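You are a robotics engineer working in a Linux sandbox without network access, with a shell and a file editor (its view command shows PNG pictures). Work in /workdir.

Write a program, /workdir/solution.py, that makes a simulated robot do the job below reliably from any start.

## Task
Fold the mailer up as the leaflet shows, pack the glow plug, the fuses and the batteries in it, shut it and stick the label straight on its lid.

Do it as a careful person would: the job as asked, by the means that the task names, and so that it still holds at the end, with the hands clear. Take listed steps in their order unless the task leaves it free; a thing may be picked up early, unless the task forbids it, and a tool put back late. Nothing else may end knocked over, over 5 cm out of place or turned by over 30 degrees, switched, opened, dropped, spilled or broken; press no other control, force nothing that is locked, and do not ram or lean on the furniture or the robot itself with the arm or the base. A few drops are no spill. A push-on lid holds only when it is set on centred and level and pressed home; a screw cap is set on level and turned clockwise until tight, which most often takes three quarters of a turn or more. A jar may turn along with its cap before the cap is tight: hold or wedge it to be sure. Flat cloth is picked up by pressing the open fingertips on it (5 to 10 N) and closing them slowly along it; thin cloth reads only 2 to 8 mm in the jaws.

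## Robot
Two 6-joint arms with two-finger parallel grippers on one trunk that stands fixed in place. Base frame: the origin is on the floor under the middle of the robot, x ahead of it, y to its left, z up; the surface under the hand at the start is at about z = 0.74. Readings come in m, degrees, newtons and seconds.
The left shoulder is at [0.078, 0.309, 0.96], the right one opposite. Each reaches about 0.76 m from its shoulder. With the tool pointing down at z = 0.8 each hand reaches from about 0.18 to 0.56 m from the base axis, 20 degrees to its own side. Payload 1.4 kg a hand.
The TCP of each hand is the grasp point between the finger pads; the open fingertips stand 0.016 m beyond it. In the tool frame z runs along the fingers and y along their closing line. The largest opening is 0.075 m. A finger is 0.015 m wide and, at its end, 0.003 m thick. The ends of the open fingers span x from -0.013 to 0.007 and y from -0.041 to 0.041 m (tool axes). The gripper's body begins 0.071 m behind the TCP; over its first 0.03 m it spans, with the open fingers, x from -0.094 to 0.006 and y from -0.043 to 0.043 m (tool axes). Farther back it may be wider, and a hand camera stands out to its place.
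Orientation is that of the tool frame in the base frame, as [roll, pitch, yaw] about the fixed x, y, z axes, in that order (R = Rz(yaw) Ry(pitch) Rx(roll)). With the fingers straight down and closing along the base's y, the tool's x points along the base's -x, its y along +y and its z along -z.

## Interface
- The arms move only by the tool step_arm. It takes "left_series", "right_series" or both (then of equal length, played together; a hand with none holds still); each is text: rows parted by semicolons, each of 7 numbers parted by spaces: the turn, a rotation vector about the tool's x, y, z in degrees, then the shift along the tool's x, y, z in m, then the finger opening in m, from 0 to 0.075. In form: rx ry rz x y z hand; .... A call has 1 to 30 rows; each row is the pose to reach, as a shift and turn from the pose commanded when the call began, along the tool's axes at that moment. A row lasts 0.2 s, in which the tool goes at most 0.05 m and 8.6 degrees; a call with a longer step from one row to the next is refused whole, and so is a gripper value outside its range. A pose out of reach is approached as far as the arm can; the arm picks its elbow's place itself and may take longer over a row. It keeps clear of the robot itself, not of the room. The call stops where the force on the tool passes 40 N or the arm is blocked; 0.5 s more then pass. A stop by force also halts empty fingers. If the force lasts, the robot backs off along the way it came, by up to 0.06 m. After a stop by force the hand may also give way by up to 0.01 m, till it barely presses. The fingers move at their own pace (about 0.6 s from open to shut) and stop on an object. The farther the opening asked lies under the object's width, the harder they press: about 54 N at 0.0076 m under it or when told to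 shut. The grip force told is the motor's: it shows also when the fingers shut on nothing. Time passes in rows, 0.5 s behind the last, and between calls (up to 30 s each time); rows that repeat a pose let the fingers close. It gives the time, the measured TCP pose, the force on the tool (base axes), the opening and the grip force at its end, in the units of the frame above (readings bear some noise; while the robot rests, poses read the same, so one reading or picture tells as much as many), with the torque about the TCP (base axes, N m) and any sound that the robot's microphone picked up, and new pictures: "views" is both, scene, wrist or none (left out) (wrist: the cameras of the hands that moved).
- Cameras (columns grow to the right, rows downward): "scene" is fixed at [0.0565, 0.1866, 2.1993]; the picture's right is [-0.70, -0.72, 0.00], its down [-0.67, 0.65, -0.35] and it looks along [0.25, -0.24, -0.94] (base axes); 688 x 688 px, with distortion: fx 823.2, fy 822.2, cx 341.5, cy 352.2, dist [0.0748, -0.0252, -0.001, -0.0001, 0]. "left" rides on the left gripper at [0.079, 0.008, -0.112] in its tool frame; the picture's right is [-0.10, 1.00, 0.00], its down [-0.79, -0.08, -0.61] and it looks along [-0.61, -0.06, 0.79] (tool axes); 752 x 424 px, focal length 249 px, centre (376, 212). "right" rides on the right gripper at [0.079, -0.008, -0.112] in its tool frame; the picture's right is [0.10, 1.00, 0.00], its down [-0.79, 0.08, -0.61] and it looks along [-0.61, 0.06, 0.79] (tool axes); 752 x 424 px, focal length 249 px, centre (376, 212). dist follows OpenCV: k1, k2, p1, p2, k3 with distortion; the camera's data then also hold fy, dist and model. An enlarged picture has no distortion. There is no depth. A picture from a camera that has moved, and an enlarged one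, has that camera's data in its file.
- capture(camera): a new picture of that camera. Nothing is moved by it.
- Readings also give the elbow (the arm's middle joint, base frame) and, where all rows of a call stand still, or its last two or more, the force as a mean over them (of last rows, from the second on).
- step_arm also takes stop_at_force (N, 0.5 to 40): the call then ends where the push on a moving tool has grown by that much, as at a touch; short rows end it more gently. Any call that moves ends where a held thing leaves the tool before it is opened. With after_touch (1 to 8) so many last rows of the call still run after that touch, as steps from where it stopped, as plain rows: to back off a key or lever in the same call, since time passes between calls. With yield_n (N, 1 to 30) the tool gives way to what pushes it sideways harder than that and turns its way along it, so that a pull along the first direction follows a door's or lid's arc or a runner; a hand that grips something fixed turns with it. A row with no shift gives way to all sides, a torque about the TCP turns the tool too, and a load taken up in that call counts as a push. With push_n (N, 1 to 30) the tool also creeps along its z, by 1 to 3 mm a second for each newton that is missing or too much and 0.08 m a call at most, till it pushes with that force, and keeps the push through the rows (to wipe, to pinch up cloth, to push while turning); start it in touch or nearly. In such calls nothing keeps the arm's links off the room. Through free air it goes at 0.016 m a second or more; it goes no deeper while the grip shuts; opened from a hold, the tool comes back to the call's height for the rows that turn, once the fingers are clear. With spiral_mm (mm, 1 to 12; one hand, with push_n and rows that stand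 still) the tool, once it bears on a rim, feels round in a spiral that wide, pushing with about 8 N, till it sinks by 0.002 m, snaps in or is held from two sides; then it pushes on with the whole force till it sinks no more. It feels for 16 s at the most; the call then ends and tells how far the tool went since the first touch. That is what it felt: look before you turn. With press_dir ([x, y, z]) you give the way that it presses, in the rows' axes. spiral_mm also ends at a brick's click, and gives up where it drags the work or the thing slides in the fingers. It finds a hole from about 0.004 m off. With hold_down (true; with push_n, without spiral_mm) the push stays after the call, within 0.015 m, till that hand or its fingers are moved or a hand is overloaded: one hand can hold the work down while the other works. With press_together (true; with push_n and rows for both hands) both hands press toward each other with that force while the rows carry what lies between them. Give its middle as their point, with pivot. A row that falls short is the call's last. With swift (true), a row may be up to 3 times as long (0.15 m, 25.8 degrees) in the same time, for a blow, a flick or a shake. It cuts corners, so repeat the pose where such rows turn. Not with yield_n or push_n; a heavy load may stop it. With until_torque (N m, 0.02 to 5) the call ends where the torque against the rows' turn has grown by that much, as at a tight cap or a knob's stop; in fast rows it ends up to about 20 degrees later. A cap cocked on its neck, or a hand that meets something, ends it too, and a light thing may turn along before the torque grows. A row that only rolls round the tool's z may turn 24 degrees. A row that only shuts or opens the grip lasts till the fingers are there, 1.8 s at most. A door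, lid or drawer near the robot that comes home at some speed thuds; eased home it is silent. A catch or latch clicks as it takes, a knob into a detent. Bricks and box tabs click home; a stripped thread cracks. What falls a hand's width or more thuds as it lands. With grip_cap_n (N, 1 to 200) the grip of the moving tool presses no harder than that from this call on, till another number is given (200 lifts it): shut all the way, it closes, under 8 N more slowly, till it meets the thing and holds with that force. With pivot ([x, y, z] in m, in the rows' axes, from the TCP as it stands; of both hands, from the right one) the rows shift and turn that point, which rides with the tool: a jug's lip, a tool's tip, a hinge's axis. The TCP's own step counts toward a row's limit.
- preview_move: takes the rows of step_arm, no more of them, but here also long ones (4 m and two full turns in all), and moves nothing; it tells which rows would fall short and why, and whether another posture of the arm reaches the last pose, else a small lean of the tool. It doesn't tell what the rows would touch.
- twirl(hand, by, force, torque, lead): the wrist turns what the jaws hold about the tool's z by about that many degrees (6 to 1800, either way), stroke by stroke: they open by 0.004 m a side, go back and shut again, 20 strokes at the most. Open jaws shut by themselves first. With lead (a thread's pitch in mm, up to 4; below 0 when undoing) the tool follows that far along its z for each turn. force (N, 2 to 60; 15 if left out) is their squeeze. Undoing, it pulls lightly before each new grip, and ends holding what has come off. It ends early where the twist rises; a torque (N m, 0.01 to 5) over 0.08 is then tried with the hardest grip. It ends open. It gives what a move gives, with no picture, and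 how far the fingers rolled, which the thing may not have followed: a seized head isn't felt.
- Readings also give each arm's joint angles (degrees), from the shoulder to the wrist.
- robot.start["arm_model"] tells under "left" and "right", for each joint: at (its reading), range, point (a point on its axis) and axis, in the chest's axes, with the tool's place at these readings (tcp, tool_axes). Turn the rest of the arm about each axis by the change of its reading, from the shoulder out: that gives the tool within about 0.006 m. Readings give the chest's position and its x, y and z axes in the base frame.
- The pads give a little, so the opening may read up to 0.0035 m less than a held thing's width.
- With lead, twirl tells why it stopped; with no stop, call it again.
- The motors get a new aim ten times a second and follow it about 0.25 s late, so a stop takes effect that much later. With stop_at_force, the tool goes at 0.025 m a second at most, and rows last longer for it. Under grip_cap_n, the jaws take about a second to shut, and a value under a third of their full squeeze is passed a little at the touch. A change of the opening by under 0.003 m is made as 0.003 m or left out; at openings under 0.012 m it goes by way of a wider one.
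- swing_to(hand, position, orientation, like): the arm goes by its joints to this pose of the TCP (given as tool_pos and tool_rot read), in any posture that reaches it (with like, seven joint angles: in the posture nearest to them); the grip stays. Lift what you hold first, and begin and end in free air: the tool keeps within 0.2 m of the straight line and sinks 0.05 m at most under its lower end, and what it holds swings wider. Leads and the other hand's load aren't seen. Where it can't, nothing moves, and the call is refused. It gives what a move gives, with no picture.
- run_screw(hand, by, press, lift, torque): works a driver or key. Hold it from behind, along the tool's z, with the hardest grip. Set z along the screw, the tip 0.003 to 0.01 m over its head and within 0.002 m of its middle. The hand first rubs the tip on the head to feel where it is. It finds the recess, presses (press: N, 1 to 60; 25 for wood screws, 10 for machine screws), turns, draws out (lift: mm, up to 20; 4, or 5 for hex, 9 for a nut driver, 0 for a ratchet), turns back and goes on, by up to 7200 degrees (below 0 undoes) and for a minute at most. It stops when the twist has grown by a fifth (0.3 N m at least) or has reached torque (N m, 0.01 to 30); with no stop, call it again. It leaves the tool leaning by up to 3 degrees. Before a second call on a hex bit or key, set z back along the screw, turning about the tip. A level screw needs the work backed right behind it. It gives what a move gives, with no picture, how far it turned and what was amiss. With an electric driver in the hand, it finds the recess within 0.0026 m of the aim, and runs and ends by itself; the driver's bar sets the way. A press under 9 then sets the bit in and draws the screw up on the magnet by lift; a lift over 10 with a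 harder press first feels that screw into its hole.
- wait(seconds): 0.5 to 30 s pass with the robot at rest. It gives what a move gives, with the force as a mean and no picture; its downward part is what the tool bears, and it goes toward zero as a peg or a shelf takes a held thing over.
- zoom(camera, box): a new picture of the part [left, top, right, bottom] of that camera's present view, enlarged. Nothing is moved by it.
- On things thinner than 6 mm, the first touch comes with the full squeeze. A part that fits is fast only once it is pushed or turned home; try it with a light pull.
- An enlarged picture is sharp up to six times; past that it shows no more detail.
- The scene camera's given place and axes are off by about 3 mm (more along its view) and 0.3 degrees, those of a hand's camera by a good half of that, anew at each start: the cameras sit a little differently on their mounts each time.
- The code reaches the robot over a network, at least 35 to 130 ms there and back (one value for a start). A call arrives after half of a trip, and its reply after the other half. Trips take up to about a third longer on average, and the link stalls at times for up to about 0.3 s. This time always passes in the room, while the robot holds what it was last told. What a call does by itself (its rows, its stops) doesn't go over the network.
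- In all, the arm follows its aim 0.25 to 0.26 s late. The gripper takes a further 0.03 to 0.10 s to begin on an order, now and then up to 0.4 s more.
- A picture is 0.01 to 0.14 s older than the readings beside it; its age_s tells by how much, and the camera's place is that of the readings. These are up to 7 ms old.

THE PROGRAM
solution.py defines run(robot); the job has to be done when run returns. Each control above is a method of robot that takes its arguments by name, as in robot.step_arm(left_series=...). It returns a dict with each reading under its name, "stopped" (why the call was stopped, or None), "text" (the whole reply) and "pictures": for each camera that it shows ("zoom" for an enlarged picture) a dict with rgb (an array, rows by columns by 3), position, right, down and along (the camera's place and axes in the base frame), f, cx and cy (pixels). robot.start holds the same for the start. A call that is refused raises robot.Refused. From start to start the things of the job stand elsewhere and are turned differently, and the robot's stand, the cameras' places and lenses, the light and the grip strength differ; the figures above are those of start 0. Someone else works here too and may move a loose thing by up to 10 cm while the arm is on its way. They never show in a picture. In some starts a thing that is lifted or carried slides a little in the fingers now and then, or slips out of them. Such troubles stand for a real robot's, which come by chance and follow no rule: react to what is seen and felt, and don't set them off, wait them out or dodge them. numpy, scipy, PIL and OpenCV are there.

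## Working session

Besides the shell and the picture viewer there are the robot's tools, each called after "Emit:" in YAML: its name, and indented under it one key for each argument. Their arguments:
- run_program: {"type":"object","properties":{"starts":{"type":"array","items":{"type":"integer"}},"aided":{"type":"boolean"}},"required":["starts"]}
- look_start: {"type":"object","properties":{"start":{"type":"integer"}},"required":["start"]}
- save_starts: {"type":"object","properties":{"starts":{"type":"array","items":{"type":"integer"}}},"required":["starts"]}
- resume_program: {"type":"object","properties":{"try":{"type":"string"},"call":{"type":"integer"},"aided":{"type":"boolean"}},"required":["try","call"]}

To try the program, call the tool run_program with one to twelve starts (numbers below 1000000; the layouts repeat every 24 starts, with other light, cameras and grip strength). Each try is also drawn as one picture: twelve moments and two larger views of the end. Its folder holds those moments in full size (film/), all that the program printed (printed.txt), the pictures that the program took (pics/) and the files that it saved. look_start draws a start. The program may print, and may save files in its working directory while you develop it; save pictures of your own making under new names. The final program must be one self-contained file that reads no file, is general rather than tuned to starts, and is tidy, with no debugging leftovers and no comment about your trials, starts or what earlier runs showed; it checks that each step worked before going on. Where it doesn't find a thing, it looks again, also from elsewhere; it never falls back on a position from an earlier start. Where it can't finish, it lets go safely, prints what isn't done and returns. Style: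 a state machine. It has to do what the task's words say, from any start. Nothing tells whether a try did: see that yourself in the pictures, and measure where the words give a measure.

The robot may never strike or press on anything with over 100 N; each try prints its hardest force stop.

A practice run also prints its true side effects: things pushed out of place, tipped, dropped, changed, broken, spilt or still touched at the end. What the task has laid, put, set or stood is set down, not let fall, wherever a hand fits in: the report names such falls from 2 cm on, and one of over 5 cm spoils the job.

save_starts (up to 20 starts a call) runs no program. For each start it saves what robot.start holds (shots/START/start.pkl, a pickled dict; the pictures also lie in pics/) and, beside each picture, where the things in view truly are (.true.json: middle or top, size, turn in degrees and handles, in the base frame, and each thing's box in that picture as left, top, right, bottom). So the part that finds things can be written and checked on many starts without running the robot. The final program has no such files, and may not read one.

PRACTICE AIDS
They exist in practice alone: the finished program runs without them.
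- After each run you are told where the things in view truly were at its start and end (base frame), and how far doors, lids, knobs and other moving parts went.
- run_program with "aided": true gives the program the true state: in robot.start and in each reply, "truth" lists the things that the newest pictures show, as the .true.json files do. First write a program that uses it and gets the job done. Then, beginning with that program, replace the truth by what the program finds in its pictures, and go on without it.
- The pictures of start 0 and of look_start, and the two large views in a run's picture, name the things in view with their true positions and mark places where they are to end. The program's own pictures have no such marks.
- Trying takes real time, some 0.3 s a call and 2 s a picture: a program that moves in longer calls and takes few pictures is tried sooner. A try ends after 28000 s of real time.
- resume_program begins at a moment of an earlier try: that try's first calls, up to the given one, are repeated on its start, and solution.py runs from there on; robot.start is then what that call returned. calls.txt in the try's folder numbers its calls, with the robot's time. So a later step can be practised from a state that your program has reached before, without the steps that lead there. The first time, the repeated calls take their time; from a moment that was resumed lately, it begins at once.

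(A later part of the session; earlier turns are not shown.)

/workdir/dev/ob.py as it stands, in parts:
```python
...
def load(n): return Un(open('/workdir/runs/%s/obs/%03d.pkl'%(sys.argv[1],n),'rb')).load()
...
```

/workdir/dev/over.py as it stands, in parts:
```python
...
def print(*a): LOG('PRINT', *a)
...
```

```bash
cd /workdir; cat src/30_vision.py; ls dev; cat dev/mk.py; cat dev/overlay.py 2>/dev/null | head -150
```

```text
# ---------------------------------------------------------------- pictures

class Picture:
    """One picture with its camera's data, and the colour measures that tell card from the rest."""

    def __init__(self, data, camera):
        self.camera = camera
        self.rgb = np.asarray(data['rgb'])
        self.size = np.array(self.rgb.shape[1::-1])
        self.focal = np.array([data['f'], data.get('fy', data['f'])])
        self.centre = np.array([data['cx'], data['cy']]) - 0.5
        self.distortion = data.get('dist')
        self.pose = pose(np.array(data['position']) * 1000 - UP * TABLE_Z,
                         rigid([data['right'], data['down'], data['along']]))
        self.log = np.log(cv2.GaussianBlur(self.rgb.astype(np.float32), (0, 0), 0.8) + 10)
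        self.light = self.log.mean(2)
        self.warmth = self.log[..., 0] - self.log[..., 2]
        counts, edges = np.histogram(self.warmth[self.light > 4.2], np.arange(-0.4, 0.4, 0.02))
        self.card_warmth = edges[counts.argmax()] + 0.25
        self.dark = 3.8 if camera == 'scene' else np.median(self.light[300:380, 320:430]) + 0.35

    def pixels(self, X, C):
        """Where points appear to a camera whose pose, in the points' frame, is C."""
        Y = (X - C[:3, 3]) @ C[:3, :3]
        x = Y[..., :2] / np.maximum(Y[..., 2:], 1)
        if self.distortion is not None:
            k1, k2, p1, p2, k3 = self.distortion
            r, a, b = np.minimum((x * x).sum(-1, keepdims=True), 1), x[..., :1], x[..., 1:]
            x = x * (1 + k1 * r + k2 * r ** 2 + k3 * r ** 3) + np.concatenate(
                [2 * p1 * a * b + p2 * (r + 2 * a * a), p1 * (r + 2 * b * b) + 2 * p2 * a * b], -1)
        return x * self.focal + self.centre

    def is_card(self):
        green = (self.log[..., 0] - self.log[..., 1]) / np.maximum(self.warmth, 0.01)
        return (self.warmth > self.card_warmth) & (self.warmth < self.card_warmth + 0.75) & (green < 0.6) & (self.light > 3.8)

    def shows(self, U, border=3):
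        return ((U > border) & (U < self.size - 1 - border)).all(-1)

    @staticmethod
    def sample(layer, U):
        return map_coordinates(layer, [U[..., 1], U[..., 0]], order=1, mode='nearest')


def edge_places(angles, chosen, faces):
    """Edge samples in the mailer's frame, on the given faces of the card, and their panels' axes."""
    frames = panel_frames(angles)
    F = np.array([frames[name] for name in PANELS])[EDGE_PANEL[chosen]]
    local = EDGE_POINT[chosen] + np.outer(faces, UP * HALF)
    return np.einsum('nij,nj->ni', F[:, :3, :3], local) + F[:, :3, 3], F[:, :3, :3]


def edges_in_view(picture, C, angles):
    """The edge samples a camera sees: number, face, pixel, outward normal, and whether no card lies behind."""
    eye, frames = C[:3, 3], panel_frames(angles)
    X, R = edge_places(angles, slice(None), np.zeros(len(EDGE_PANEL)))
    distance = np.linalg.norm(eye - X, axis=1)
    facing = ((eye - X) * R[:, :, 2]).sum(1) / distance
    faces = np.sign(facing)
    X = X + faces[:, None] * HALF * R[:, :, 2]
    U = picture.pixels(X, C)
    along = picture.pixels(X + np.einsum('nij,nj->ni', R, EDGE_TANGENT), C) - U
    out = picture.pixels(X + np.einsum('nij,nj->ni', R, EDGE_OUT), C) - U
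    length = np.linalg.norm(along, axis=1) + 1e-9
    N = np.c_[along[:, 1], -along[:, 0]] / length[:, None]
    N *= np.sign((N * out).sum(1))[:, None]
    folded = np.array([abs(angles.get(name, 0)) > 35 for name in PANELS])[EDGE_PANEL]
    seen = np.flatnonzero(((X - eye) @ C[:3, 2] > 25) & picture.shows(U) & (abs(facing) > 0.08)
                          & (length * distance > 0.25 * picture.focal[0]) & (folded | ~EDGE_IS_CREASE))
    seen = seen[(1 - card_met(frames, eye, X[seen], EDGE_PANEL[seen])[0]) * distance[seen] < 1.5]
    beyond = X[seen] + (N[seen] @ C[:3, :2].T) * (3.5 + distance[seen, None] / picture.focal[0])
    return seen, faces[seen], U[seen], N[seen], card_met(frames, eye, beyond)[1] < 0


def edge_candidates(picture, U, N, rim, reach):
    """Along each normal: where edges lie, how strong they are, and whether a hand hides the place."""
    s = np.arange(-reach - 1.5, reach + 1.6, 0.5)
    line = U[:, None] + s[None, :, None] * N[:, None]
    warmth, light = picture.sample(picture.warmth, line), picture.sample(picture.light, line)
    card = (warmth > picture.card_warmth) & (light > 3.4)
    rim_step = (warmth[:, :-4] - warmth[:, 4:]) * card[:, :-4]
    inner_step = 2 * abs(light[:, :-4] - light[:, 4:]) * card[:, :-4]
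    step = np.where(rim[:, None], rim_step, inner_step)
    before, middle, after = step[:, :-2], step[:, 1:-1], step[:, 2:]
    peak = (middle >= before) & (middle > after) & (middle > 0.12)
    place = s[3:-3] + 0.25 * (before - after) / np.minimum(before - 2 * middle + after, -1e-6)
    hidden = ((light < picture.dark) & ~card)[:, abs(s) < 4].any(1)
    return np.where(peak, place, 0), peak * np.minimum(middle / 0.25, 1), hidden


class View:
    """A picture and the pose that its camera is thought to have in the mailer's frame."""

    def __init__(self, picture, C):
        self.picture, self.C = picture, C
        self.pivot = np.zeros(3) if picture.camera == 'scene' else C[:3, 3] + 150 * C[:3, 2]

    def nudged(self, x):
        R = turn(x[3:6])
        return pose(self.pivot + R @ (self.C[:3, 3] - self.pivot) + x[:3], R @ self.C[:3, :3])

    def nudge_to(self, C):
        D = C @ inv(self.C)
        return np.r_[apply(D, self.pivot) - self.pivot, turn_of(D[:3, :3])]


class EdgeFit:
    """Fits the cameras' poses in the mailer's frame, and the loose creases' angles, to the edges in pictures."""

    def __init__(self, views, spread, angles, loose, nudges, reaches):
        self.views, self.first_angles, self.loose, self.n = views, angles, dict(loose), len(spread)
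        self.x = np.r_[nudges, np.zeros(len(loose))]
        self.prior = np.diag(np.r_[np.zeros(self.n), [1 / loose[name] ** 2 for name in self.loose]])
        self.prior[:self.n, :self.n] = np.linalg.inv(spread)
        for reach in reaches:
            self.improve(reach)
        self.angles = self.angles_at(self.x[self.n:])
        self.merit = self.matched - self.missed - self.x @ self.prior @ self.x

    def angles_at(self, changes):
        return {**self.first_angles, **{name: self.first_angles[name] + c for name, c in zip(self.loose, changes)}}

    def evidence(self, number, reach):
        """For the edges in one view: their Jacobian, which are rims, and what the picture has near them."""
        view, columns = self.views[number], np.r_[6 * number:6 * number + 6, self.n:len(self.x)]
        x = self.x[columns]
        edges = edges_in_view(view.picture, view.nudged(x), self.angles_at(x[6:]))
        seen, faces, U, N, rim = [part[edges[-1] | (reach <= 12)] for part in edges]

        def offsets(x):
            X = edge_places(self.angles_at(x[6:]), seen, faces)[0]
            return ((view.picture.pixels(X, view.nudged(x)) - U) * N).sum(1)

        J = np.zeros((len(seen), len(self.x)))
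        J[:, columns] = slope(offsets, x)
        return (J, rim, *edge_candidates(view.picture, U, N, rim, reach), EDGE_PANEL[seen], U, np.full(len(U), number))

    def improve(self, reach):
        parts = zip(*[self.evidence(number, reach) for number in range(len(self.views))])
        J, rim, place, strength, hidden, panel, U, number = map(np.concatenate, parts)
        change, each = np.zeros(len(self.x)), np.arange(len(J))
        for scale in reach * np.array([0.7, 0.5, 0.4, 0.3, 0.3]):
            score = strength / (1 + ((place - (J @ change)[:, None]) / scale) ** 2) ** 2
            best = score.argmax(1)
            weight = score[each, best] * np.where(rim, 1, 0.5) / (4 * scale ** 2 + 1)
            H = J.T @ (J * weight[:, None]) + self.prior
            change = np.linalg.solve(H, J.T @ (weight * place[each, best]) - self.prior @ self.x)
        self.x = self.x + change
        self.covariance = np.linalg.inv(H)
        good = (strength[each, best] > 0) & (abs(place[each, best] - J @ change) < 1.5)
        bad = ~good & ~hidden & rim
        self.matched, self.missed = int(good.sum()), int(bad.sum())
        self.astray = [name for n, name in enumerate(PANELS) if bad[panel == n].sum() > 10 + (good & rim)[panel == n].sum()]
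        self.marks = U, good, rim, hidden, number


# ---------------------------------------------------------------- what is known

UNSURE = 10     # a crease's doubt from which on any angle is tried for it


def shapes(name):
    """The angles that are worth trying for a crease, and for a side's three creases together."""
    side, _, part = name.partition(' ')
    if part == 'outer':
        return [{side + ' outer': outer, side + ' top': top, side + ' inner': inner} for outer, top, inner in
                ((0, 14, 0), (18, 16, 4), (35, 20, 8), (52, 22, 10), (52, 38, 40), (52, 38, 68), (72, 45, 50), (90, 50, 50), (90, 88, 92))]
    return [] if part in ('top', 'inner') else [{name: angle} for angle in range(0, 111, 10)]


class Tracker:
    """A Kalman filter on the arms' joint offsets, the cameras' mounts and the mailer's place; and its creases."""

    OFFSETS = {'left': slice(0, 6), 'right': slice(9, 15)}
    MOUNTS = {'left': slice(6, 9), 'right': slice(15, 18)}
    SCENE, PLACE = slice(18, 24), slice(24, 27)
    MEANS = {'left': slice(27, 33), 'right': slice(33, 39)}     # about these the offsets vary with the posture
    VARIATION = 0.9
    UNMODELLED = np.array([1.0, 1.0, 1.0, 0.25, 0.25, 0.25])
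    SURPRISE = np.diag(([1.0] * 6 + [0] * 3) * 2 + [0] * 6 + [6, 6, 2] + [0] * 12) ** 2

    def __init__(self, rig):
        self.rig = rig
        self.x = np.zeros(39)
        self.P = np.diag(([0] * 6 + [1.2] * 3) * 2 + [3, 3, 5, 0.3, 0.3, 0.3, 100, 100, 30] + [1.2, 1.2, 1.5, 2, 2, 2] * 2) ** 2
        for name in HANDS:
            self.drift(name, 0)
        self.angles = {name: 0.0 for name in PANELS[1:]}
        self.doubt = {name: 0.0 for name in PANELS[1:]}
        self.fixed = set()      # the creases that are locked
        self.postures = {name: arm.angles for name, arm in rig.arms.items()}

    @property
    def M(self):
        return flat_pose(*self.x[self.PLACE])

    def place(self, x, y, yaw, shift=10, twist=3):
        """The mailer is now about here."""
        self.x[self.PLACE] = x, y, yaw
        self.P[self.PLACE, :] = self.P[:, self.PLACE] = 0
        self.disturb(shift, twist)

    def follow(self, spot, place, twist):
        """A spot of the mailer has been taken to this place, and the mailer turned by this much."""
        yaw = self.x[self.PLACE][2] + twist
        self.place(*(place - turn(UP * yaw) @ spot)[:2], yaw)

    def disturb(self, shift, twist):
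        self.P[self.PLACE, self.PLACE] += np.diag([shift, shift, twist]) ** 2

    def drift(self, name, kept):
        """An arm has moved: its offsets keep only this share of their difference from their means."""
        joints, F = self.OFFSETS[name], np.eye(len(self.x))
        F[joints, joints], F[joints, self.MEANS[name]] = np.eye(6) * kept, np.eye(6) * (1 - kept)
        self.x, self.P = F @ self.x, F @ self.P @ F.T
        self.P[joints, joints] += np.eye(6) * (1 - kept ** 2) * self.VARIATION ** 2

    def camera(self, picture, x=None):
        """The true pose of the camera that has just taken this picture."""
        x = self.x if x is None else x
        if picture.camera == 'scene':
            error = x[self.SCENE]
            return picture.pose @ pose(error[:3], turn(error[3:]))
        arm = self.rig.arms[picture.camera]
        mount = inv(arm.forward(arm.angles)) @ picture.pose
        return arm.true_pose(x[self.OFFSETS[arm.name]]) @ mount @ pose(x[self.MOUNTS[arm.name]])

    def search(self, picture, middle, span, twist):
        """The place (x, y, yaw) within these bounds at which the mailer's shape covers the most card."""
        C = self.camera(picture)
        frames = panel_frames(self.angles)
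        X, R = edge_places(self.angles, slice(None, None, 5), np.zeros(len(EDGE_PANEL[::5])))
        out = np.einsum('nij,nj->ni', R, EDGE_OUT[::5])
        bare = card_met(frames, apply(inv(self.M), C[:3, 3]), X + 12 * out)[1] < 0
        points = np.vstack([X - 12 * out, (X + 12 * out)[bare]])
        weights = np.r_[np.ones(len(X)), -np.ones(bare.sum())]
        card = np.where(picture.is_card(), 1, -0.4).astype(np.float32)

        def best(middle, span, twist, step):
            blur = 0.4 * step * picture.focal[0] / np.linalg.norm(C[:3, 3] - [*middle[:2], 0])
            layer = cv2.copyMakeBorder(cv2.GaussianBlur(card, (0, 0), blur), 1, 1, 1, 1, cv2.BORDER_CONSTANT, 0)
            steps = np.arange(-span, span + 1, step)
            places = np.array([(middle[0] + x, middle[1] + y, 0) for x in steps for y in steps])
            found = []
            for yaw in middle[2] + np.arange(-twist, twist + 1, step / 2):
                U = picture.pixels(places[:, None] + points @ turn(UP * yaw).T, C)
                U = np.clip(U + 1.5, 0, picture.size + 1).astype(int)
                scores = layer[U[..., 1], U[..., 0]] @ weights
                found.append((scores.max(), *places[scores.argmax(), :2], yaw))
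            return sorted(found, reverse=True)

        return max(best(rough[1:], 18, 9, 6)[0] for rough in best(middle, span, twist, 20)[:5])[1:]

    def expect(self, angles, doubt):
        """These creases have been bent, to about these angles."""
        for name in set(angles) - self.fixed:
            self.angles[name], self.doubt[name] = angles[name], max(doubt, self.doubt[name])

    def know(self, angles, doubt):
        """These creases are held at these angles; without any doubt, for good."""
        self.angles.update(angles)
        self.doubt.update(dict.fromkeys(angles, doubt))
        self.fixed.update(angles if doubt == 0 else ())

    def fit(self, pictures):
        """The best fit of the mailer to pictures, near where it is thought to be, and the filter's state after it."""
        def relative(picture, x):
            return inv(flat_pose(*x[self.PLACE])) @ self.camera(picture, x)

        views = [View(picture, relative(picture, self.x)) for picture in pictures]
        J = slope(lambda x: np.concatenate([view.nudge_to(relative(view.picture, x)) for view in views]), self.x)
        loose = {name: max(doubt, 3) for name, doubt in self.doubt.items()
                 if name not in self.fixed and (doubt > 1.5 or abs(self.angles[name]) > 8)}
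        guesses = []
        for P, reaches, odds in ((self.P, [12], 15), (self.P + self.SURPRISE, [30, 20, 12], 0), (self.P + self.SURPRISE, [12], 0)):
            spread = J @ P @ J.T + np.diag(np.tile(self.UNMODELLED, len(views)) ** 2)
            fit = EdgeFit(views, spread, self.angles, loose, np.zeros(len(J)), reaches + [8, 5, 3, 3])
            guesses.append((fit.merit + odds, fit, P, spread))
        _, fit, P, spread = max(guesses, key=lambda guess: guess[0])
        for name in PANELS[1:]:
            if name in loose and (loose[name] >= UNSURE or name in fit.astray and fit.matched > fit.missed):
                for shape in shapes(name):
                    if max(abs(angle - fit.angles[crease]) for crease, angle in shape.items()) > 5:
                        loose.update({crease: max(6, loose.get(crease, 0)) for crease in shape})
                        other = EdgeFit(views, spread, {**fit.angles, **shape}, loose, fit.x[:fit.n], [8, 8, 5, 3, 3])
                        fit = other if other.merit > fit.merit + 8 and other.matched > fit.matched + 4 else fit
        gain = P @ J.T @ np.linalg.inv(spread)
        return fit, self.x + gain @ fit.x[:fit.n], P - gain @ (spread - fit.covariance[:fit.n, :fit.n]) @ gain.T

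    def observe(self, *pictures):
        """Fits the mailer to pictures just taken, seeks it if it is not where it was, and tells whether it was found."""
        for name in [picture.camera for picture in pictures if picture.camera in HANDS]:
            now = self.rig.arms[name].angles
            moved, self.postures[name] = abs(now - self.postures[name]), now
            self.drift(name, 1 / np.hypot(1, 0.11 + 0.014 * moved + 0.009 * moved.max()))
        known = self.x.copy(), self.P.copy()
        fit, x, P = self.fit(pictures)
        for camera in ('scene',) + HANDS:
            if fit.missed > 0.25 * fit.matched:
                self.place(*self.search(self.rig.picture(camera), known[0][self.PLACE], 120, 90), 8, 3)
                other = self.fit(pictures)
                fit, x, P = other if other[0].merit > fit.merit + 30 else (fit, x, P)
        self.last_fit = fit
        if fit.matched < 50 or fit.missed > 0.45 * fit.matched:
            self.x, self.P = known
            return False
        self.x, self.P = x, P
        self.angles.update(fit.angles)
        for (name, doubt), variance in zip(fit.loose.items(), fit.covariance.diagonal()[fit.n:]):
            self.doubt[name] = min(doubt, 3 * variance ** 0.5 + 0.2 * doubt)
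        for name, arm in self.rig.arms.items():
            change = self.x[self.OFFSETS[name]] - arm.offset
            arm.offset, arm.aim = arm.offset + change, arm.aim + change
        return True
a.png
an3.py
an4.py
an6.py
b.png
b.sh
cal.pkl
chk.py
dry.py
dryall.sh
dryr.py
drysum.sh
e1.py
e2.py
e3.py
e4.py
e5.py
e6.py
e7.py
e8.py
ed.py
k.py
lg.sh
lga.sh
lgb.sh
lib.py
m0.png
m1.png
m2.png
m3.png
mk.py
mont.py
ob.py
off.py
over.py
rect.py
replay.py
rmap.py
sheet.py
t1.py
t10.py
t11.py
t12.py
t13.py
t14.py
t15.py
t16.py
t17.py
t18.py
t19.py
t2.py
t20.py
t21.py
t22.py
t23.py
t24.py
t25.py
t26.py
t27.py
t28.py
t29.py
t3.py
t30.py
t31.py
t4.py
t5.py
t6.py
t7.py
t8.py
t9.py
vis.py
vt.py
warn.py
x1.py
x10.py
x11.py
x2.py
x3.py
x4.py
x5.py
x6.py
x7.py
x8.py
x9.py
# usage: mk.py exp.py [run:statename ...]   builds solution.py from src + overlay + exp, embedding saved states
import sys,glob,zlib,base64,os
s=''.join(open(f).read() for f in sorted(glob.glob('/workdir/src/*.py')))
if len(sys.argv)>1:
    s+=open('/workdir/dev/over.py').read()+open('/workdir/dev/'+sys.argv[1]).read()
    for a in sys.argv[2:]:
        r,n=a.split(':')
        for f in sorted(glob.glob('/workdir/runs/%s_*/state_%s*_%s.pkl'%(r.split('@')[0].zfill(3),''.join(r.split('@')[1:]),n))):
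            _,st,t,_=os.path.basename(f).split('_',3);d=os.path.dirname(f)
            s+='STATES[(%s,%s)]=%r\n'%(st,t,base64.b64encode(zlib.compress(open(f,'rb').read())))
            print(os.path.basename(d),os.path.basename(f))
else: s=''.join(l for l in s.splitlines(True) if not l.strip().startswith(('LOG(','REP(')))
open('/workdir/solution.py','w').write(s);compile(s,'solution.py','exec')
```

```bash
cd /workdir; cat dev/over.py dev/x9.py dev/x10.py dev/x11.py; cat dev/dry.py; cat dev/ed.py
```

```text
# ======== DEV OVERLAY
import os, io, time, pickle, base64, zlib, traceback
np.set_printoptions(precision=1, suppress=True, linewidth=200)
DEV = type('D', (), {})()
DEV.log = None; DEV.n = 0; DEV.t = 0; DEV.truth = {}; DEV.live = {}; DEV.k = 0; DEV.worker = None; DEV.trace = 0; DEV.pics = True; DEV.more = 0; DEV.keys = set(); DEV.keyed = 0
def LOG(*a):
    if DEV.log is None: DEV.log = open('log.txt', 'w')
    __import__('builtins').print('%5.1f' % DEV.t, *[('%.1f' % x if isinstance(x, (float, np.floating)) else x) for x in a], file=DEV.log, flush=True)
def start_number():
    import re
    return int(re.findall(r'start(\d+)', os.getcwd())[-1])
def variant(): return start_number() // 24
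def short(n): return ''.join(w[0].upper() if w in ('left', 'right') else w[:2] for w in n.split()).replace('frea', 'F').replace('baea', 'B')
TN = {'front': 'front wall', 'back': 'back wall', 'lid': 'lid', 'flap': 'tuck flap'}
for _s in ('left ', 'right '):
    TN.update({_s + 'front ear': _s + 'front ear', _s + 'back ear': _s + 'back ear', _s + 'outer': _s + 'outer wall', _s + 'top': _s + 'wall top', _s + 'inner': _s + 'inner wall', _s + 'wing': _s + 'lid wing'})
def true_angles(): return {n: DEV.live['mailer ' + TN[n]]['now'] for n in PANELS[1:] if 'mailer ' + TN[n] in DEV.live}
def fmt(a, lim=1.9): return ' '.join('%s=%.0f' % (short(n), v) for n, v in a.items() if abs(v) > lim)
def true_place():
    m = DEV.live.get('mailer')
    return '' if m is None else '@%.0f,%.0f,%.0f t%.0f' % (m['centre'][0] * 1000, m['centre'][1] * 1000, m['yaw'], m['tilt'])
class Proxy:
    def __init__(s, r): s.r = r; s.start = r.start; s.Refused = r.Refused; s.note(r.start)
    def note(s, x):
        DEV.t = x.get('t', DEV.t)
        if x.get('truth') is not None:
            DEV.live = {t['name']: t for t in x['truth']}; DEV.truth.update(DEV.live)
    def __getattr__(s, n):
        def f(**k):
            x = getattr(s.r, n)(**k); DEV.n += 1; s.note(x)
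            if x.get('stopped'): LOG('STOPPED', x['stopped'])
            new = set(x) - DEV.keys; DEV.keys |= new
            DEV.keyed = 1
            for line in x.get('text', '').split('\n') if n in ('step_arm', 'swing_to') else ():
                if line.strip() and not line.startswith(('t:', 'left_', 'right_', 'chest', 'stopped')) and (getattr(DEV, 'alltext', 0) or not re.match(r'(played|ran|all) ', line)): LOG('TEXT', line[:300])
            if new and DEV.n > 1 and getattr(DEV, 'alltext', 0): LOG('KEYS', {k: x[k] for k in new if k not in ('text', 'pictures', 'truth') and not k.startswith(('left_', 'right_'))})
            return x
        return f
def hull(opening):
    P = [finger_points(opening)[::7]]; w = 46 + opening * .32
    P.append([(x, y, z) for x in np.linspace(-95, 5, 9) for y in np.linspace(-w, w, 8) for z in (-87, -106)])
    P.append([(-45 + 30 * cos(a), 30 * sin(a), z) for a in range(0, 360, 30) for z in range(-110, -240, -15)])
    P.append([(x, y, z) for x in range(0, 101, 14) for y in (-22, 0, 22) for z in (-124, -150)])
    return np.vstack(P)
def card_gap(X, angles):
    best = (999, '')
    for n, F in panel_frames(angles).items():
        Y = apply(inv(F), X); d = np.hypot(np.maximum(outside(OUTLINE[n], Y), 0), Y[:, 2]).min() - HALF
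        best = min(best, (d, n))
    return best
def REP(tag, *arms):
    w = DEV.worker; o = []
    for a in arms:
        o += [a.name[0], w.where(a)[:3, 3], 'aim', (inv(w.mailer.M) @ a.forward(a.aim))[:3, 3], 'F', w.mailer.M[:3, :3].T @ a.felt] + (['w', a.width] if a.width > 1 else [])
    LOG(tag, *o, '|', fmt(true_angles()), true_place())
def TRUE(arm):
    w = DEV.worker; k = w.mailer; p = w.rig.picture(arm.name); A = {**k.angles, **true_angles()}
    C = inv(k.M) @ k.camera(p); mount = inv(arm.forward(arm.angles)) @ p.pose @ pose(k.x[k.MOUNTS[arm.name]])
    g = EdgeFit([View(p, C)], np.diag([8, 8, 8, 3, 3, 3]) ** 2, A, {}, np.zeros(6), [30, 20, 12, 8, 5, 3, 3])
    LOG('      true', (g.views[0].nudged(g.x) @ inv(mount))[:3, 3], g.x[3:6], g.matched, g.missed, fmt(true_angles()))
def TC(*names):
    m = DEV.live.get('mailer') or DEV.truth['mailer']; M = flat_pose(m['centre'][0] * 1000, m['centre'][1] * 1000, m['yaw'])
    for n in names:
        t = DEV.live.get(n); c = None if t is None else np.array(t['centre']) * 1000 - UP * 740
        LOG('  truly', n, *([] if t is None else [c, 'in mailer', apply(inv(M), c), wrap(t['yaw'] - m['yaw']), 'tilt', t['tilt']]))
def SNAP(r=170, p=None):
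    w = DEV.worker
    if not DEV.pics: return
    pic = DEV.scene; p = w.mailer.M[:3, 3] + UP * 40 if p is None else p
    u = pic.pixels(p, pic.pose); r = r * pic.focal[0] / np.linalg.norm(p - pic.pose[:3, 3])
    w.rig.robot.zoom(camera='scene', box=[int(max(0, u[0] - r)), int(max(0, u[1] - r)), int(min(688, u[0] + r)), int(min(688, u[1] + r))])
_observe = Tracker.observe
def observe(self, *pictures):
    if not getattr(DEV, 'dry', 0):
        os.makedirs('obs', exist_ok=True); b = io.BytesIO()
        Pk(b).dump((self, [({k: getattr(p, k) for k in ('camera', 'focal', 'centre', 'distortion', 'pose')}, cv2.imencode('.png', p.rgb)[1]) for p in pictures], DEV.live))
        open('obs/%03d.pkl' % (DEV.k + 1), 'wb').write(b.getvalue())
    before = self.x[24:27].copy(); A = dict(self.angles); t0 = time.time(); ok = _observe(self, *pictures); f = self.last_fit; DEV.k += 1
    for p in pictures:
        if p.camera == 'scene': DEV.scene = Picture.__new__(Picture); DEV.scene.__dict__ = {k: getattr(p, k) for k in ('pose', 'focal', 'centre', 'distortion')}
    T = true_angles(); d = self.x[24:27] - before
    LOG('  see%d' % DEV.k, ''.join(p.camera[0] for p in pictures), 'ok' if ok else 'FAIL', '%d/%d' % (f.matched, f.missed), 'd%.0f,%.0f,%.0f' % tuple(d), *([f.x[:f.n], time.time() - t0] if DEV.more else []),
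        *['%s=%.0f(%s)' % (short(n), f.angles[n], '%.0f' % T[n] if n in T else '') for n in A if abs(f.angles[n] - A[n]) > 2 or abs(f.angles[n] - T.get(n, f.angles[n])) > 3])
    os.makedirs('fit', exist_ok=True); cv2.imwrite('fit/%03d.jpg' % DEV.k, drawfit(pictures, f))
    return ok
def drawfit(pictures, f):
    I = [p.rgb[..., ::-1].copy() for p in pictures]
    for u, g, s, h, n in zip(*f.marks): cv2.circle(I[n], tuple(np.round(u).astype(int).tolist()), 1, ((0, 255, 0) if s else (255, 200, 0)) if g else ((128, 128, 128) if h else (0, 0, 255) if s else (255, 0, 255)), -1)
    return np.hstack([cv2.resize(i, (i.shape[1] * I[0].shape[0] // i.shape[0], I[0].shape[0])) for i in I])
Tracker.observe = observe
_play = Rig.play
def play(self, *paths, **options):
    from scipy.spatial import cKDTree
    w = DEV.worker; n = max(len(p.rows) for p in paths); worst = [(999, 0), (999, 0, ''), (999, 0)]
    for p in paths: p.dwell(n - len(p.rows))
    for i in range(n):
        H = {a.name: apply(a.forward(a.aim), hull(a.opening)) for a in self.arms.values()}
        for p in paths:
            H[p.arm.name] = X = p.arm.body(p.arm.forward(p.rows[i][0]), hull(p.rows[i][2]))
            body = X[np.r_[hull(p.rows[i][2])[:, 2] < -45, [True] * len(WRIST_POINTS)]]; d, name = card_gap(apply(inv(w.mailer.M), body), w.mailer.angles)
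            worst[1] = min(worst[1], (d, i, p.arm.name[0] + ':' + name), (body[:, 2].min(), i, 'table'))
            worst[2] = min(worst[2], (shelf_distance(X), i))
        H = {a.name: a.body(a.command, hull(a.opening)) for a in self.arms.values()}
        for p in paths:
            q, f = p.rows[i][:2]; H[p.arm.name] = p.arm.body(p.arm.forward(q - p.arm.offset + (SERVO_GIVE + GEAR_GIVE) * p.arm.torques(q, f)), hull(p.rows[i][2]))
        worst[0] = min(worst[0], (cKDTree(H['left']).query(H['right'])[0].min(), i))
    if worst[0][0] < 24: LOG('   !hands %.0f row %d/%d' % (*worst[0], n))
    if worst[1][0] < 1 and __import__('sys')._getframe(1).f_code.co_name not in ('haul', 'squeeze', 'draw_down'): LOG('   !card %.0f row %d %s' % worst[1], n)
    if worst[2][0] < 10: LOG('   !shelf %.0f row %d' % worst[2])
    if not DEV.trace: return _play(self, *paths, **options)
    first, step = DEV.trace; DEV.trace = 0; first = first % n
    cuts = sorted({0, n, *range(first, n, step)})
    for a, b in zip(cuts, cuts[1:]):
        part = []
        for p in paths:
            q = Path(p.arm); q.rows = p.rows[a:b]; part.append(q)
        _play(self, *part, **options); REP('    r%d' % b, *[p.arm for p in paths])
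        if getattr(DEV, 'cam', 0): TRUE(self.arms[DEV.cam])
Rig.play = play
class Pk(pickle.Pickler):
    def persistent_id(s, o):
        if isinstance(o, type) and globals().get(o.__name__) is o and o.__name__ != 'Rotation': return ('c', o.__name__)
        if isinstance(o, Proxy): return ('robot',)
        if type(o).__name__ == 'EdgeFit': return ('none',)
class Un(pickle.Unpickler):
    def persistent_load(s, p): return globals()[p[1]] if p[0] == 'c' else DEV.robot if p[0] == 'robot' else None
def SAVE(name):
    b = io.BytesIO(); Pk(b).dump((name, DEV.worker, DEV.n, DEV.k, DEV.scene.__dict__, DEV.truth))
    open('state_%d_%d_%s.pkl' % (start_number(), round(DEV.t * 10), name), 'wb').write(b.getvalue())
STATES = {}
def begin(robot, make):
    """returns (worker, name of the saved state or None)"""
    DEV.robot = Proxy(robot)
    if DEV.t > 0.5:
        key = min((k for k in STATES if k[0] == start_number()), key=lambda k: abs(k[1] - DEV.t * 10))
        name, DEV.worker, DEV.n, DEV.k, sc, tr = Un(io.BytesIO(zlib.decompress(base64.b64decode(STATES[key])))).load()
        DEV.scene = Picture.__new__(Picture); DEV.scene.__dict__ = sc; DEV.truth = {**tr, **DEV.truth}; LOG('resumed', key, name)
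        for k, v in make(DEV.robot).__dict__.items() if 'arm_model' in robot.start else (): DEV.worker.__dict__.setdefault(k, v)
        DEV.worker.rig.__dict__.setdefault('clicks', 0); w = DEV.worker
        if not hasattr(w, 'things'): w.cartons, w.label = goods(), Label(); w.things = w.cartons + [w.label]
        for a in w.rig.arms.values(): a.__dict__.setdefault('shape', HAND_POINTS)
        return DEV.worker, name
    DEV.worker = make(DEV.robot)
    return DEV.worker, None
def print(*a): LOG('PRINT', *a)
def run(robot):
    try: experiment(robot)
    except Exception: LOG('TRACE', [(f.name, f.lineno) for f in traceback.extract_tb(__import__('sys').exc_info()[2])], traceback.format_exc().strip().split('\n')[-1])
_step=Job.step
def step(self,state):
    n=DEV.n;t=time.time();A=dict(self.angles);new=_step(self,state)
    if DEV.n>n or getattr(DEV,'dry',0) and state!='take_stock' and time.time()-t>1:
        DEV.states=getattr(DEV,'states',0)+1;M=self.mailer.M;T=true_angles()
        LOG('--',state,*(['>',new] if new!='take_stock' else []),'|',*['%s=%.0f%s'%(short(k),v,'(%.0f)'%T[k] if k in T else '') for k,v in self.angles.items() if abs(v-A[k])>3 or abs(v-T.get(k,v))>6],'@%.0f,%.0f,%.0f'%(M[0,3],M[1,3],bearing(M[:3,0])),*([true_place()] if T else []),'c%d'%DEV.n)
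        if not getattr(DEV,'dry',0):
            if DEV.snap: SNAP(230)
            SAVE('%s%d'%(new,DEV.n))
    return 'done' if new in DEV.stop else new
Job.step=step;DEV.stop=();DEV.snap=True
def experiment(robot):
    w,name=begin(robot,Job)
    if name: Job.survey=lambda self:name.rstrip('0123456789')
    w.run()
_step=Job.step
def step(self,state):
    n=DEV.n;t=time.time();A=dict(self.angles);new=_step(self,state)
    if DEV.n>n or getattr(DEV,'dry',0) and state!='take_stock' and time.time()-t>1:
        DEV.states=getattr(DEV,'states',0)+1;M=self.mailer.M;T=true_angles()
        LOG('--',state,*(['>',new] if new!='take_stock' else []),'|',*['%s=%.0f%s'%(short(k),v,'(%.0f)'%T[k] if k in T else '') for k,v in self.angles.items() if abs(v-A[k])>3 or abs(v-T.get(k,v))>6],'@%.0f,%.0f,%.0f'%(M[0,3],M[1,3],bearing(M[:3,0])),*([true_place()] if T else []),'c%d'%DEV.n)
        if not getattr(DEV,'dry',0):
            if DEV.snap: SNAP(230)
            SAVE('%s%d'%(new,DEV.n))
    return 'done' if new in DEV.stop else new
Job.step=step;DEV.stop=();DEV.snap=True
def experiment(robot):
    w,name=begin(robot,Job)
    if name: Job.survey=lambda self:name.rstrip('0123456789')
    w.run()
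def _stop(self,move): raise GiveUp('test over')
Job.fold=_stop
_step=Job.step
def step(self,state):
    n=DEV.n;t=time.time();A=dict(self.angles);new=_step(self,state)
    if DEV.n>n or getattr(DEV,'dry',0) and state!='take_stock' and time.time()-t>1:
        DEV.states=getattr(DEV,'states',0)+1;M=self.mailer.M;T=true_angles()
        LOG('--',state,*(['>',new] if new!='take_stock' else []),'|',*['%s=%.0f%s'%(short(k),v,'(%.0f)'%T[k] if k in T else '') for k,v in self.angles.items() if abs(v-A[k])>3 or abs(v-T.get(k,v))>6],'@%.0f,%.0f,%.0f'%(M[0,3],M[1,3],bearing(M[:3,0])),*([true_place()] if T else []),'c%d'%DEV.n)
        if not getattr(DEV,'dry',0):
            if DEV.snap: SNAP(230)
            SAVE('%s%d'%(new,DEV.n))
    return 'done' if new in DEV.stop else new
Job.step=step;DEV.stop=();DEV.snap=True
def experiment(robot):
    w,name=begin(robot,Job)
    if name: Job.survey=lambda self:name.rstrip('0123456789')
    w.run()
DEV.alltext=1
def _stop(self,*a): raise GiveUp('test over')
Job.land=_stop;Job.leave=lambda s:None
# runs solution.py against a kinematic stand-in (no physics; looks are skipped)
import sys,os,pickle,glob,json,numpy as np
for n in map(int,sys.argv[1:]):
    d='/tmp/dry/start%d'%n;os.makedirs(d,exist_ok=True);os.chdir(d)
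    G={};exec(compile(open('/workdir/solution.py').read(),'solution.py','exec'),G);DEV=G['DEV']
    truth={t['name']:t for f in glob.glob('/workdir/shots/%d/pics/*.true.json'%(n%24)) for t in json.load(open(f))['things']}
    OPEN={'left':75,'right':75}
    class Robot:
        class Refused(Exception): pass
        def __init__(s):
            s.start=pickle.load(open('/workdir/shots/%d/start.pkl'%(n%24),'rb'));s.now={k:v for k,v in s.start.items() if k.startswith(('left_','right_','t'))and k!='text'};s.now['stopped']=None
        def step_arm(s,**k):
            for h in('left','right'):
                if h+'_series' in k: rows=len(k[h+'_series'].split(';'));OPEN[h]=float(k[h+'_series'].split()[-1])*1000
            if k.get('grip_cap_n')==8: DEV.worker.rig.clicks+=2
            s.now['t']+=.2*rows+.6;return dict(s.now)
        def capture(s,camera): return dict(s.now,pictures=s.start['pictures'])
        def swing_to(s,**k): s.now['t']+=2;return dict(s.now)
        def zoom(s,**k): return dict(s.now)
        def wait(s,**k): return dict(s.now)
    DEV.pics=False;DEV.log=open('log.txt','w');DEV.dry=True
    def take(self,r):
        for a in self.arms.values():
            a.angles=a.aim-a.offset+G['GEAR_GIVE']*a.torques(a.aim,a.force);a.reading=a.forward(a.angles);a.width=max(OPEN[a.name],3);w=DEV.worker
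            for c in w.cartons if w else []:
                if OPEN[a.name]==0 and (c.T is not None and np.linalg.norm(c.T[:3,3]-a.true_pose()[:3,3])<7 or w.load and w.load[0] is c and a is w.left): a.width=c.size[1]
        return r
    def sw(self,a,T): a.aim=a.posture(T)+a.offset;a.command=T;take(self,None)
    def spot(self,th,p):
        if th.T is None: t=truth[th.name];th.T=G['pose'](np.array(t['centre'])*1000-G['UP']*740,G['turn'](G['UP']*t['yaw']))
        return True
    def inspect(self):
        self.approach(0,(self.left,G['OVERVIEW']))
        for c in self.cartons: c.packed=c.T is None
        return G['pose']([0,-30 if self.attempts['making room inside'] else -5,0])
    G['Packer'].spot=spot;G['Packer'].inspect=inspect;G['Packer'].label_on_lid=lambda s:np.eye(4);G['Label'].sight=lambda *a:None
    G['Rig'].swing_to=sw;G['Rig'].take=take;G['Worker'].look=lambda *a,**k:None;G['REP']=lambda *a:None;G['Picture'].__init__,pi=(lambda s,d,c:pi(s,d,c) if DEV.t==0 else None),G['Picture'].__init__
    G['Tracker'].camera,tc=(lambda s,p,x=None:tc(s,p,x) if DEV.t==0 else np.eye(4)),G['Tracker'].camera
    G['run'](Robot())
def sub(f,*pairs):
    s=open('/workdir/src/'+f).read()
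    for a,b in pairs:
        assert s.count(a)==1,(f,a,s.count(a));s=s.replace(a,b)
    open('/workdir/src/'+f,'w').write(s)
def cut(f,a,b,new):
    s=open('/workdir/src/'+f).read();i=s.index(a);j=len(s) if b is None else s.index(b,i)
    open('/workdir/src/'+f,'w').write(s[:i]+new+s[j:])
```

```bash
cd /workdir; ls runs | tail -15; cat runs/055*/log.txt 2>/dev/null | tail -40; grep -h "out of reach" runs/054*/log.txt | head
```

```text
053_start31
053_start34
053_start37
053_start44
054_start25
054_start27
054_start31
054_start34
054_start37
054_start49
054_start51
054_start55
054_start58
054_start61
055_start51
 62.7 resumed (51, 621) take_stock49
 62.7 move [367.3 103.6] -124.0 -> [405. 120.] 180.0
 62.7 grip right [  0.  248.    5.5] 0 12 12
 66.5 TEXT right hand out of reach, approached as far as the arm can: row 12 (row 12: the arm can't take that pose from this posture; short by 0.006 m and 0.0 degrees)
 66.5 TEXT left joints allow a turn about the tool's z of: [150.0, -90.0]
 66.5 TEXT right joints allow a turn about the tool's z of: [0.0, 0.0]
 66.5 KEYS {'chest position': [0.0002, 0.0001, 0.9598], 'chest axes': [[1.0, 0.0, 0.0], [0.0, 1.0, 0.0], [0.0, 0.0, 1.0]], 'right hand out of reach, approached as far as the arm can': "row 12 (row 12: the arm can't take that pose from this posture; short by 0.006 m and 0.0 degrees)", 'stopped': None, "left joints allow a turn about the tool's z of": [150.0, -90.0], "right joints allow a turn about the tool's z of": [0.0, 0.0], 't': 66.5}
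 66.5 KEYS {'taken': ''}
 66.5   see10 lr ok 737/31 d2,1,0
 68.7 TEXT left joints allow a turn about the tool's z of: [160.0, -80.0]
 69.7 TEXT left joints allow a turn about the tool's z of: [150.0, -90.0]
 69.7 hold l [21.9  9.1  4.2] aim [ 0.  40.   5.5] F [-0.6 -1.5  5.6] |  @373,105,-124 t0
 69.7 PRINT Stopped: test over
 69.7 PRINT Not done: raising the front and the back wall
 69.7 PRINT Not done: folding the ears in
 69.7 PRINT Not done: rolling the side walls in
 69.7 PRINT Not done: packing the goods
 69.7 PRINT Not done: folding the wings of the lid
 69.7 PRINT Not done: folding the tuck flap
 69.7 PRINT Not done: shutting the lid
 69.7 PRINT Not done: peeling the label off
 69.7 PRINT Not done: laying the label on the lid
 69.7 PRINT Not done: sticking the label down straight
```

```bash
cd /workdir; cat dev/lib.py | head -40; python3 -c "
import pickle,numpy as np
s=pickle.load(open('shots/3/start.pkl','rb'))
print(s['arm_model']['right']['range'])
"; ls runs/055_start51; cat runs/055_start51/calls.txt | tail -12 | cut -c1-400
```

```text
import numpy as np, cv2, time
from scipy.spatial.transform import Rotation as Rot

def rotv(v): return Rot.from_rotvec(v).as_matrix()
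def logr(R): return Rot.from_matrix(R).as_rotvec()
def rpy(a): return Rot.from_euler('xyz', a, degrees=True).as_matrix()
def torpy(R): return Rot.from_matrix(R).as_euler('xyz', degrees=True)
def unit(v):
    v=np.asarray(v,float); return v/np.linalg.norm(v)
def pose(p,R):
    T=np.eye(4);T[:3,:3]=R;T[:3,3]=p;return T
def frame(z,x):
    z=unit(z);x=unit(np.asarray(x,float)-z*np.dot(x,z));return np.stack([x,np.cross(z,x),z],1)
def inv(T):
    return pose(-T[:3,:3].T@T[:3,3],T[:3,:3].T)

class Kin:
    IDX=[0,1,3,4,5,6]
    def __init__(s,m,chest):
        s.at=np.radians(np.array(m['at'])[s.IDX]);s.rng=np.radians(np.array(m['range'])[s.IDX])
        s.pt=np.array(m['point'])[s.IDX]+chest;s.ax=np.array(m['axis'])[s.IDX];s.ax/=np.linalg.norm(s.ax,axis=1)[:,None]
        u,_,v=np.linalg.svd(np.array(m['tool_axes']).T);s.T0=pose(np.array(m['tcp'])+chest,u@v)
        s.K=[np.array([[0,-a[2],a[1]],[a[2],0,-a[0]],[-a[1],a[0],0]]) for a in s.ax];s.K2=[k@k for k in s.K]
    def fk(s,q,full=False):
        R=np.eye(3);t=np.zeros(3);P=[];A=[]
        for i in range(6):
            P.append(R@s.pt[i]+t);A.append(R@s.ax[i]);d=q[i]-s.at[i]
            r=np.eye(3)+np.sin(d)*s.K[i]+(1-np.cos(d))*s.K2[i]
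            t=t+R@(s.pt[i]-r@s.pt[i]);R=R@r
        T=pose(R@s.T0[:3,3]+t,R@s.T0[:3,:3])
        if not full: return T
        P=np.array(P);A=np.array(A)
        return T,np.vstack([np.cross(A,T[:3,3]-P).T,A.T]),P
    def ik(s,T,q=None,n=60):
        q=s.at.copy() if q is None else q.copy()
        W=np.array([1,1,1,.2,.2,.2])
        for _ in range(n):
            F,J,_=s.fk(q,True);e=np.r_[T[:3,3]-F[:3,3],logr(T[:3,:3]@F[:3,:3].T)]*W
            if np.abs(e).max()<1e-5:break
            J=J*W[:,None];dq=J.T@np.linalg.solve(J@J.T+1e-4*np.eye(6),e)
[[-148.0, 173.0], [-88.0, 118.0], [0.0, 0.0], [2.0, 175.0], [-88.0, 88.0], [2.0, 178.0], [-118.0, 118.0]]
calls.txt
film
film.png
fit
log.txt
obs
pics
printed.txt
solution.py
43 57.3 s step_arm
44 58.9 s step_arm
45 60.1 s step_arm
46 62.1 s step_arm
47 62.2 s capture
48 62.3 s capture
49 62.7 s zoom
50 66.5 s step_arm
51 66.6 s capture
52 66.7 s capture
53 68.7 s step_arm
54 69.7 s step_arm
```

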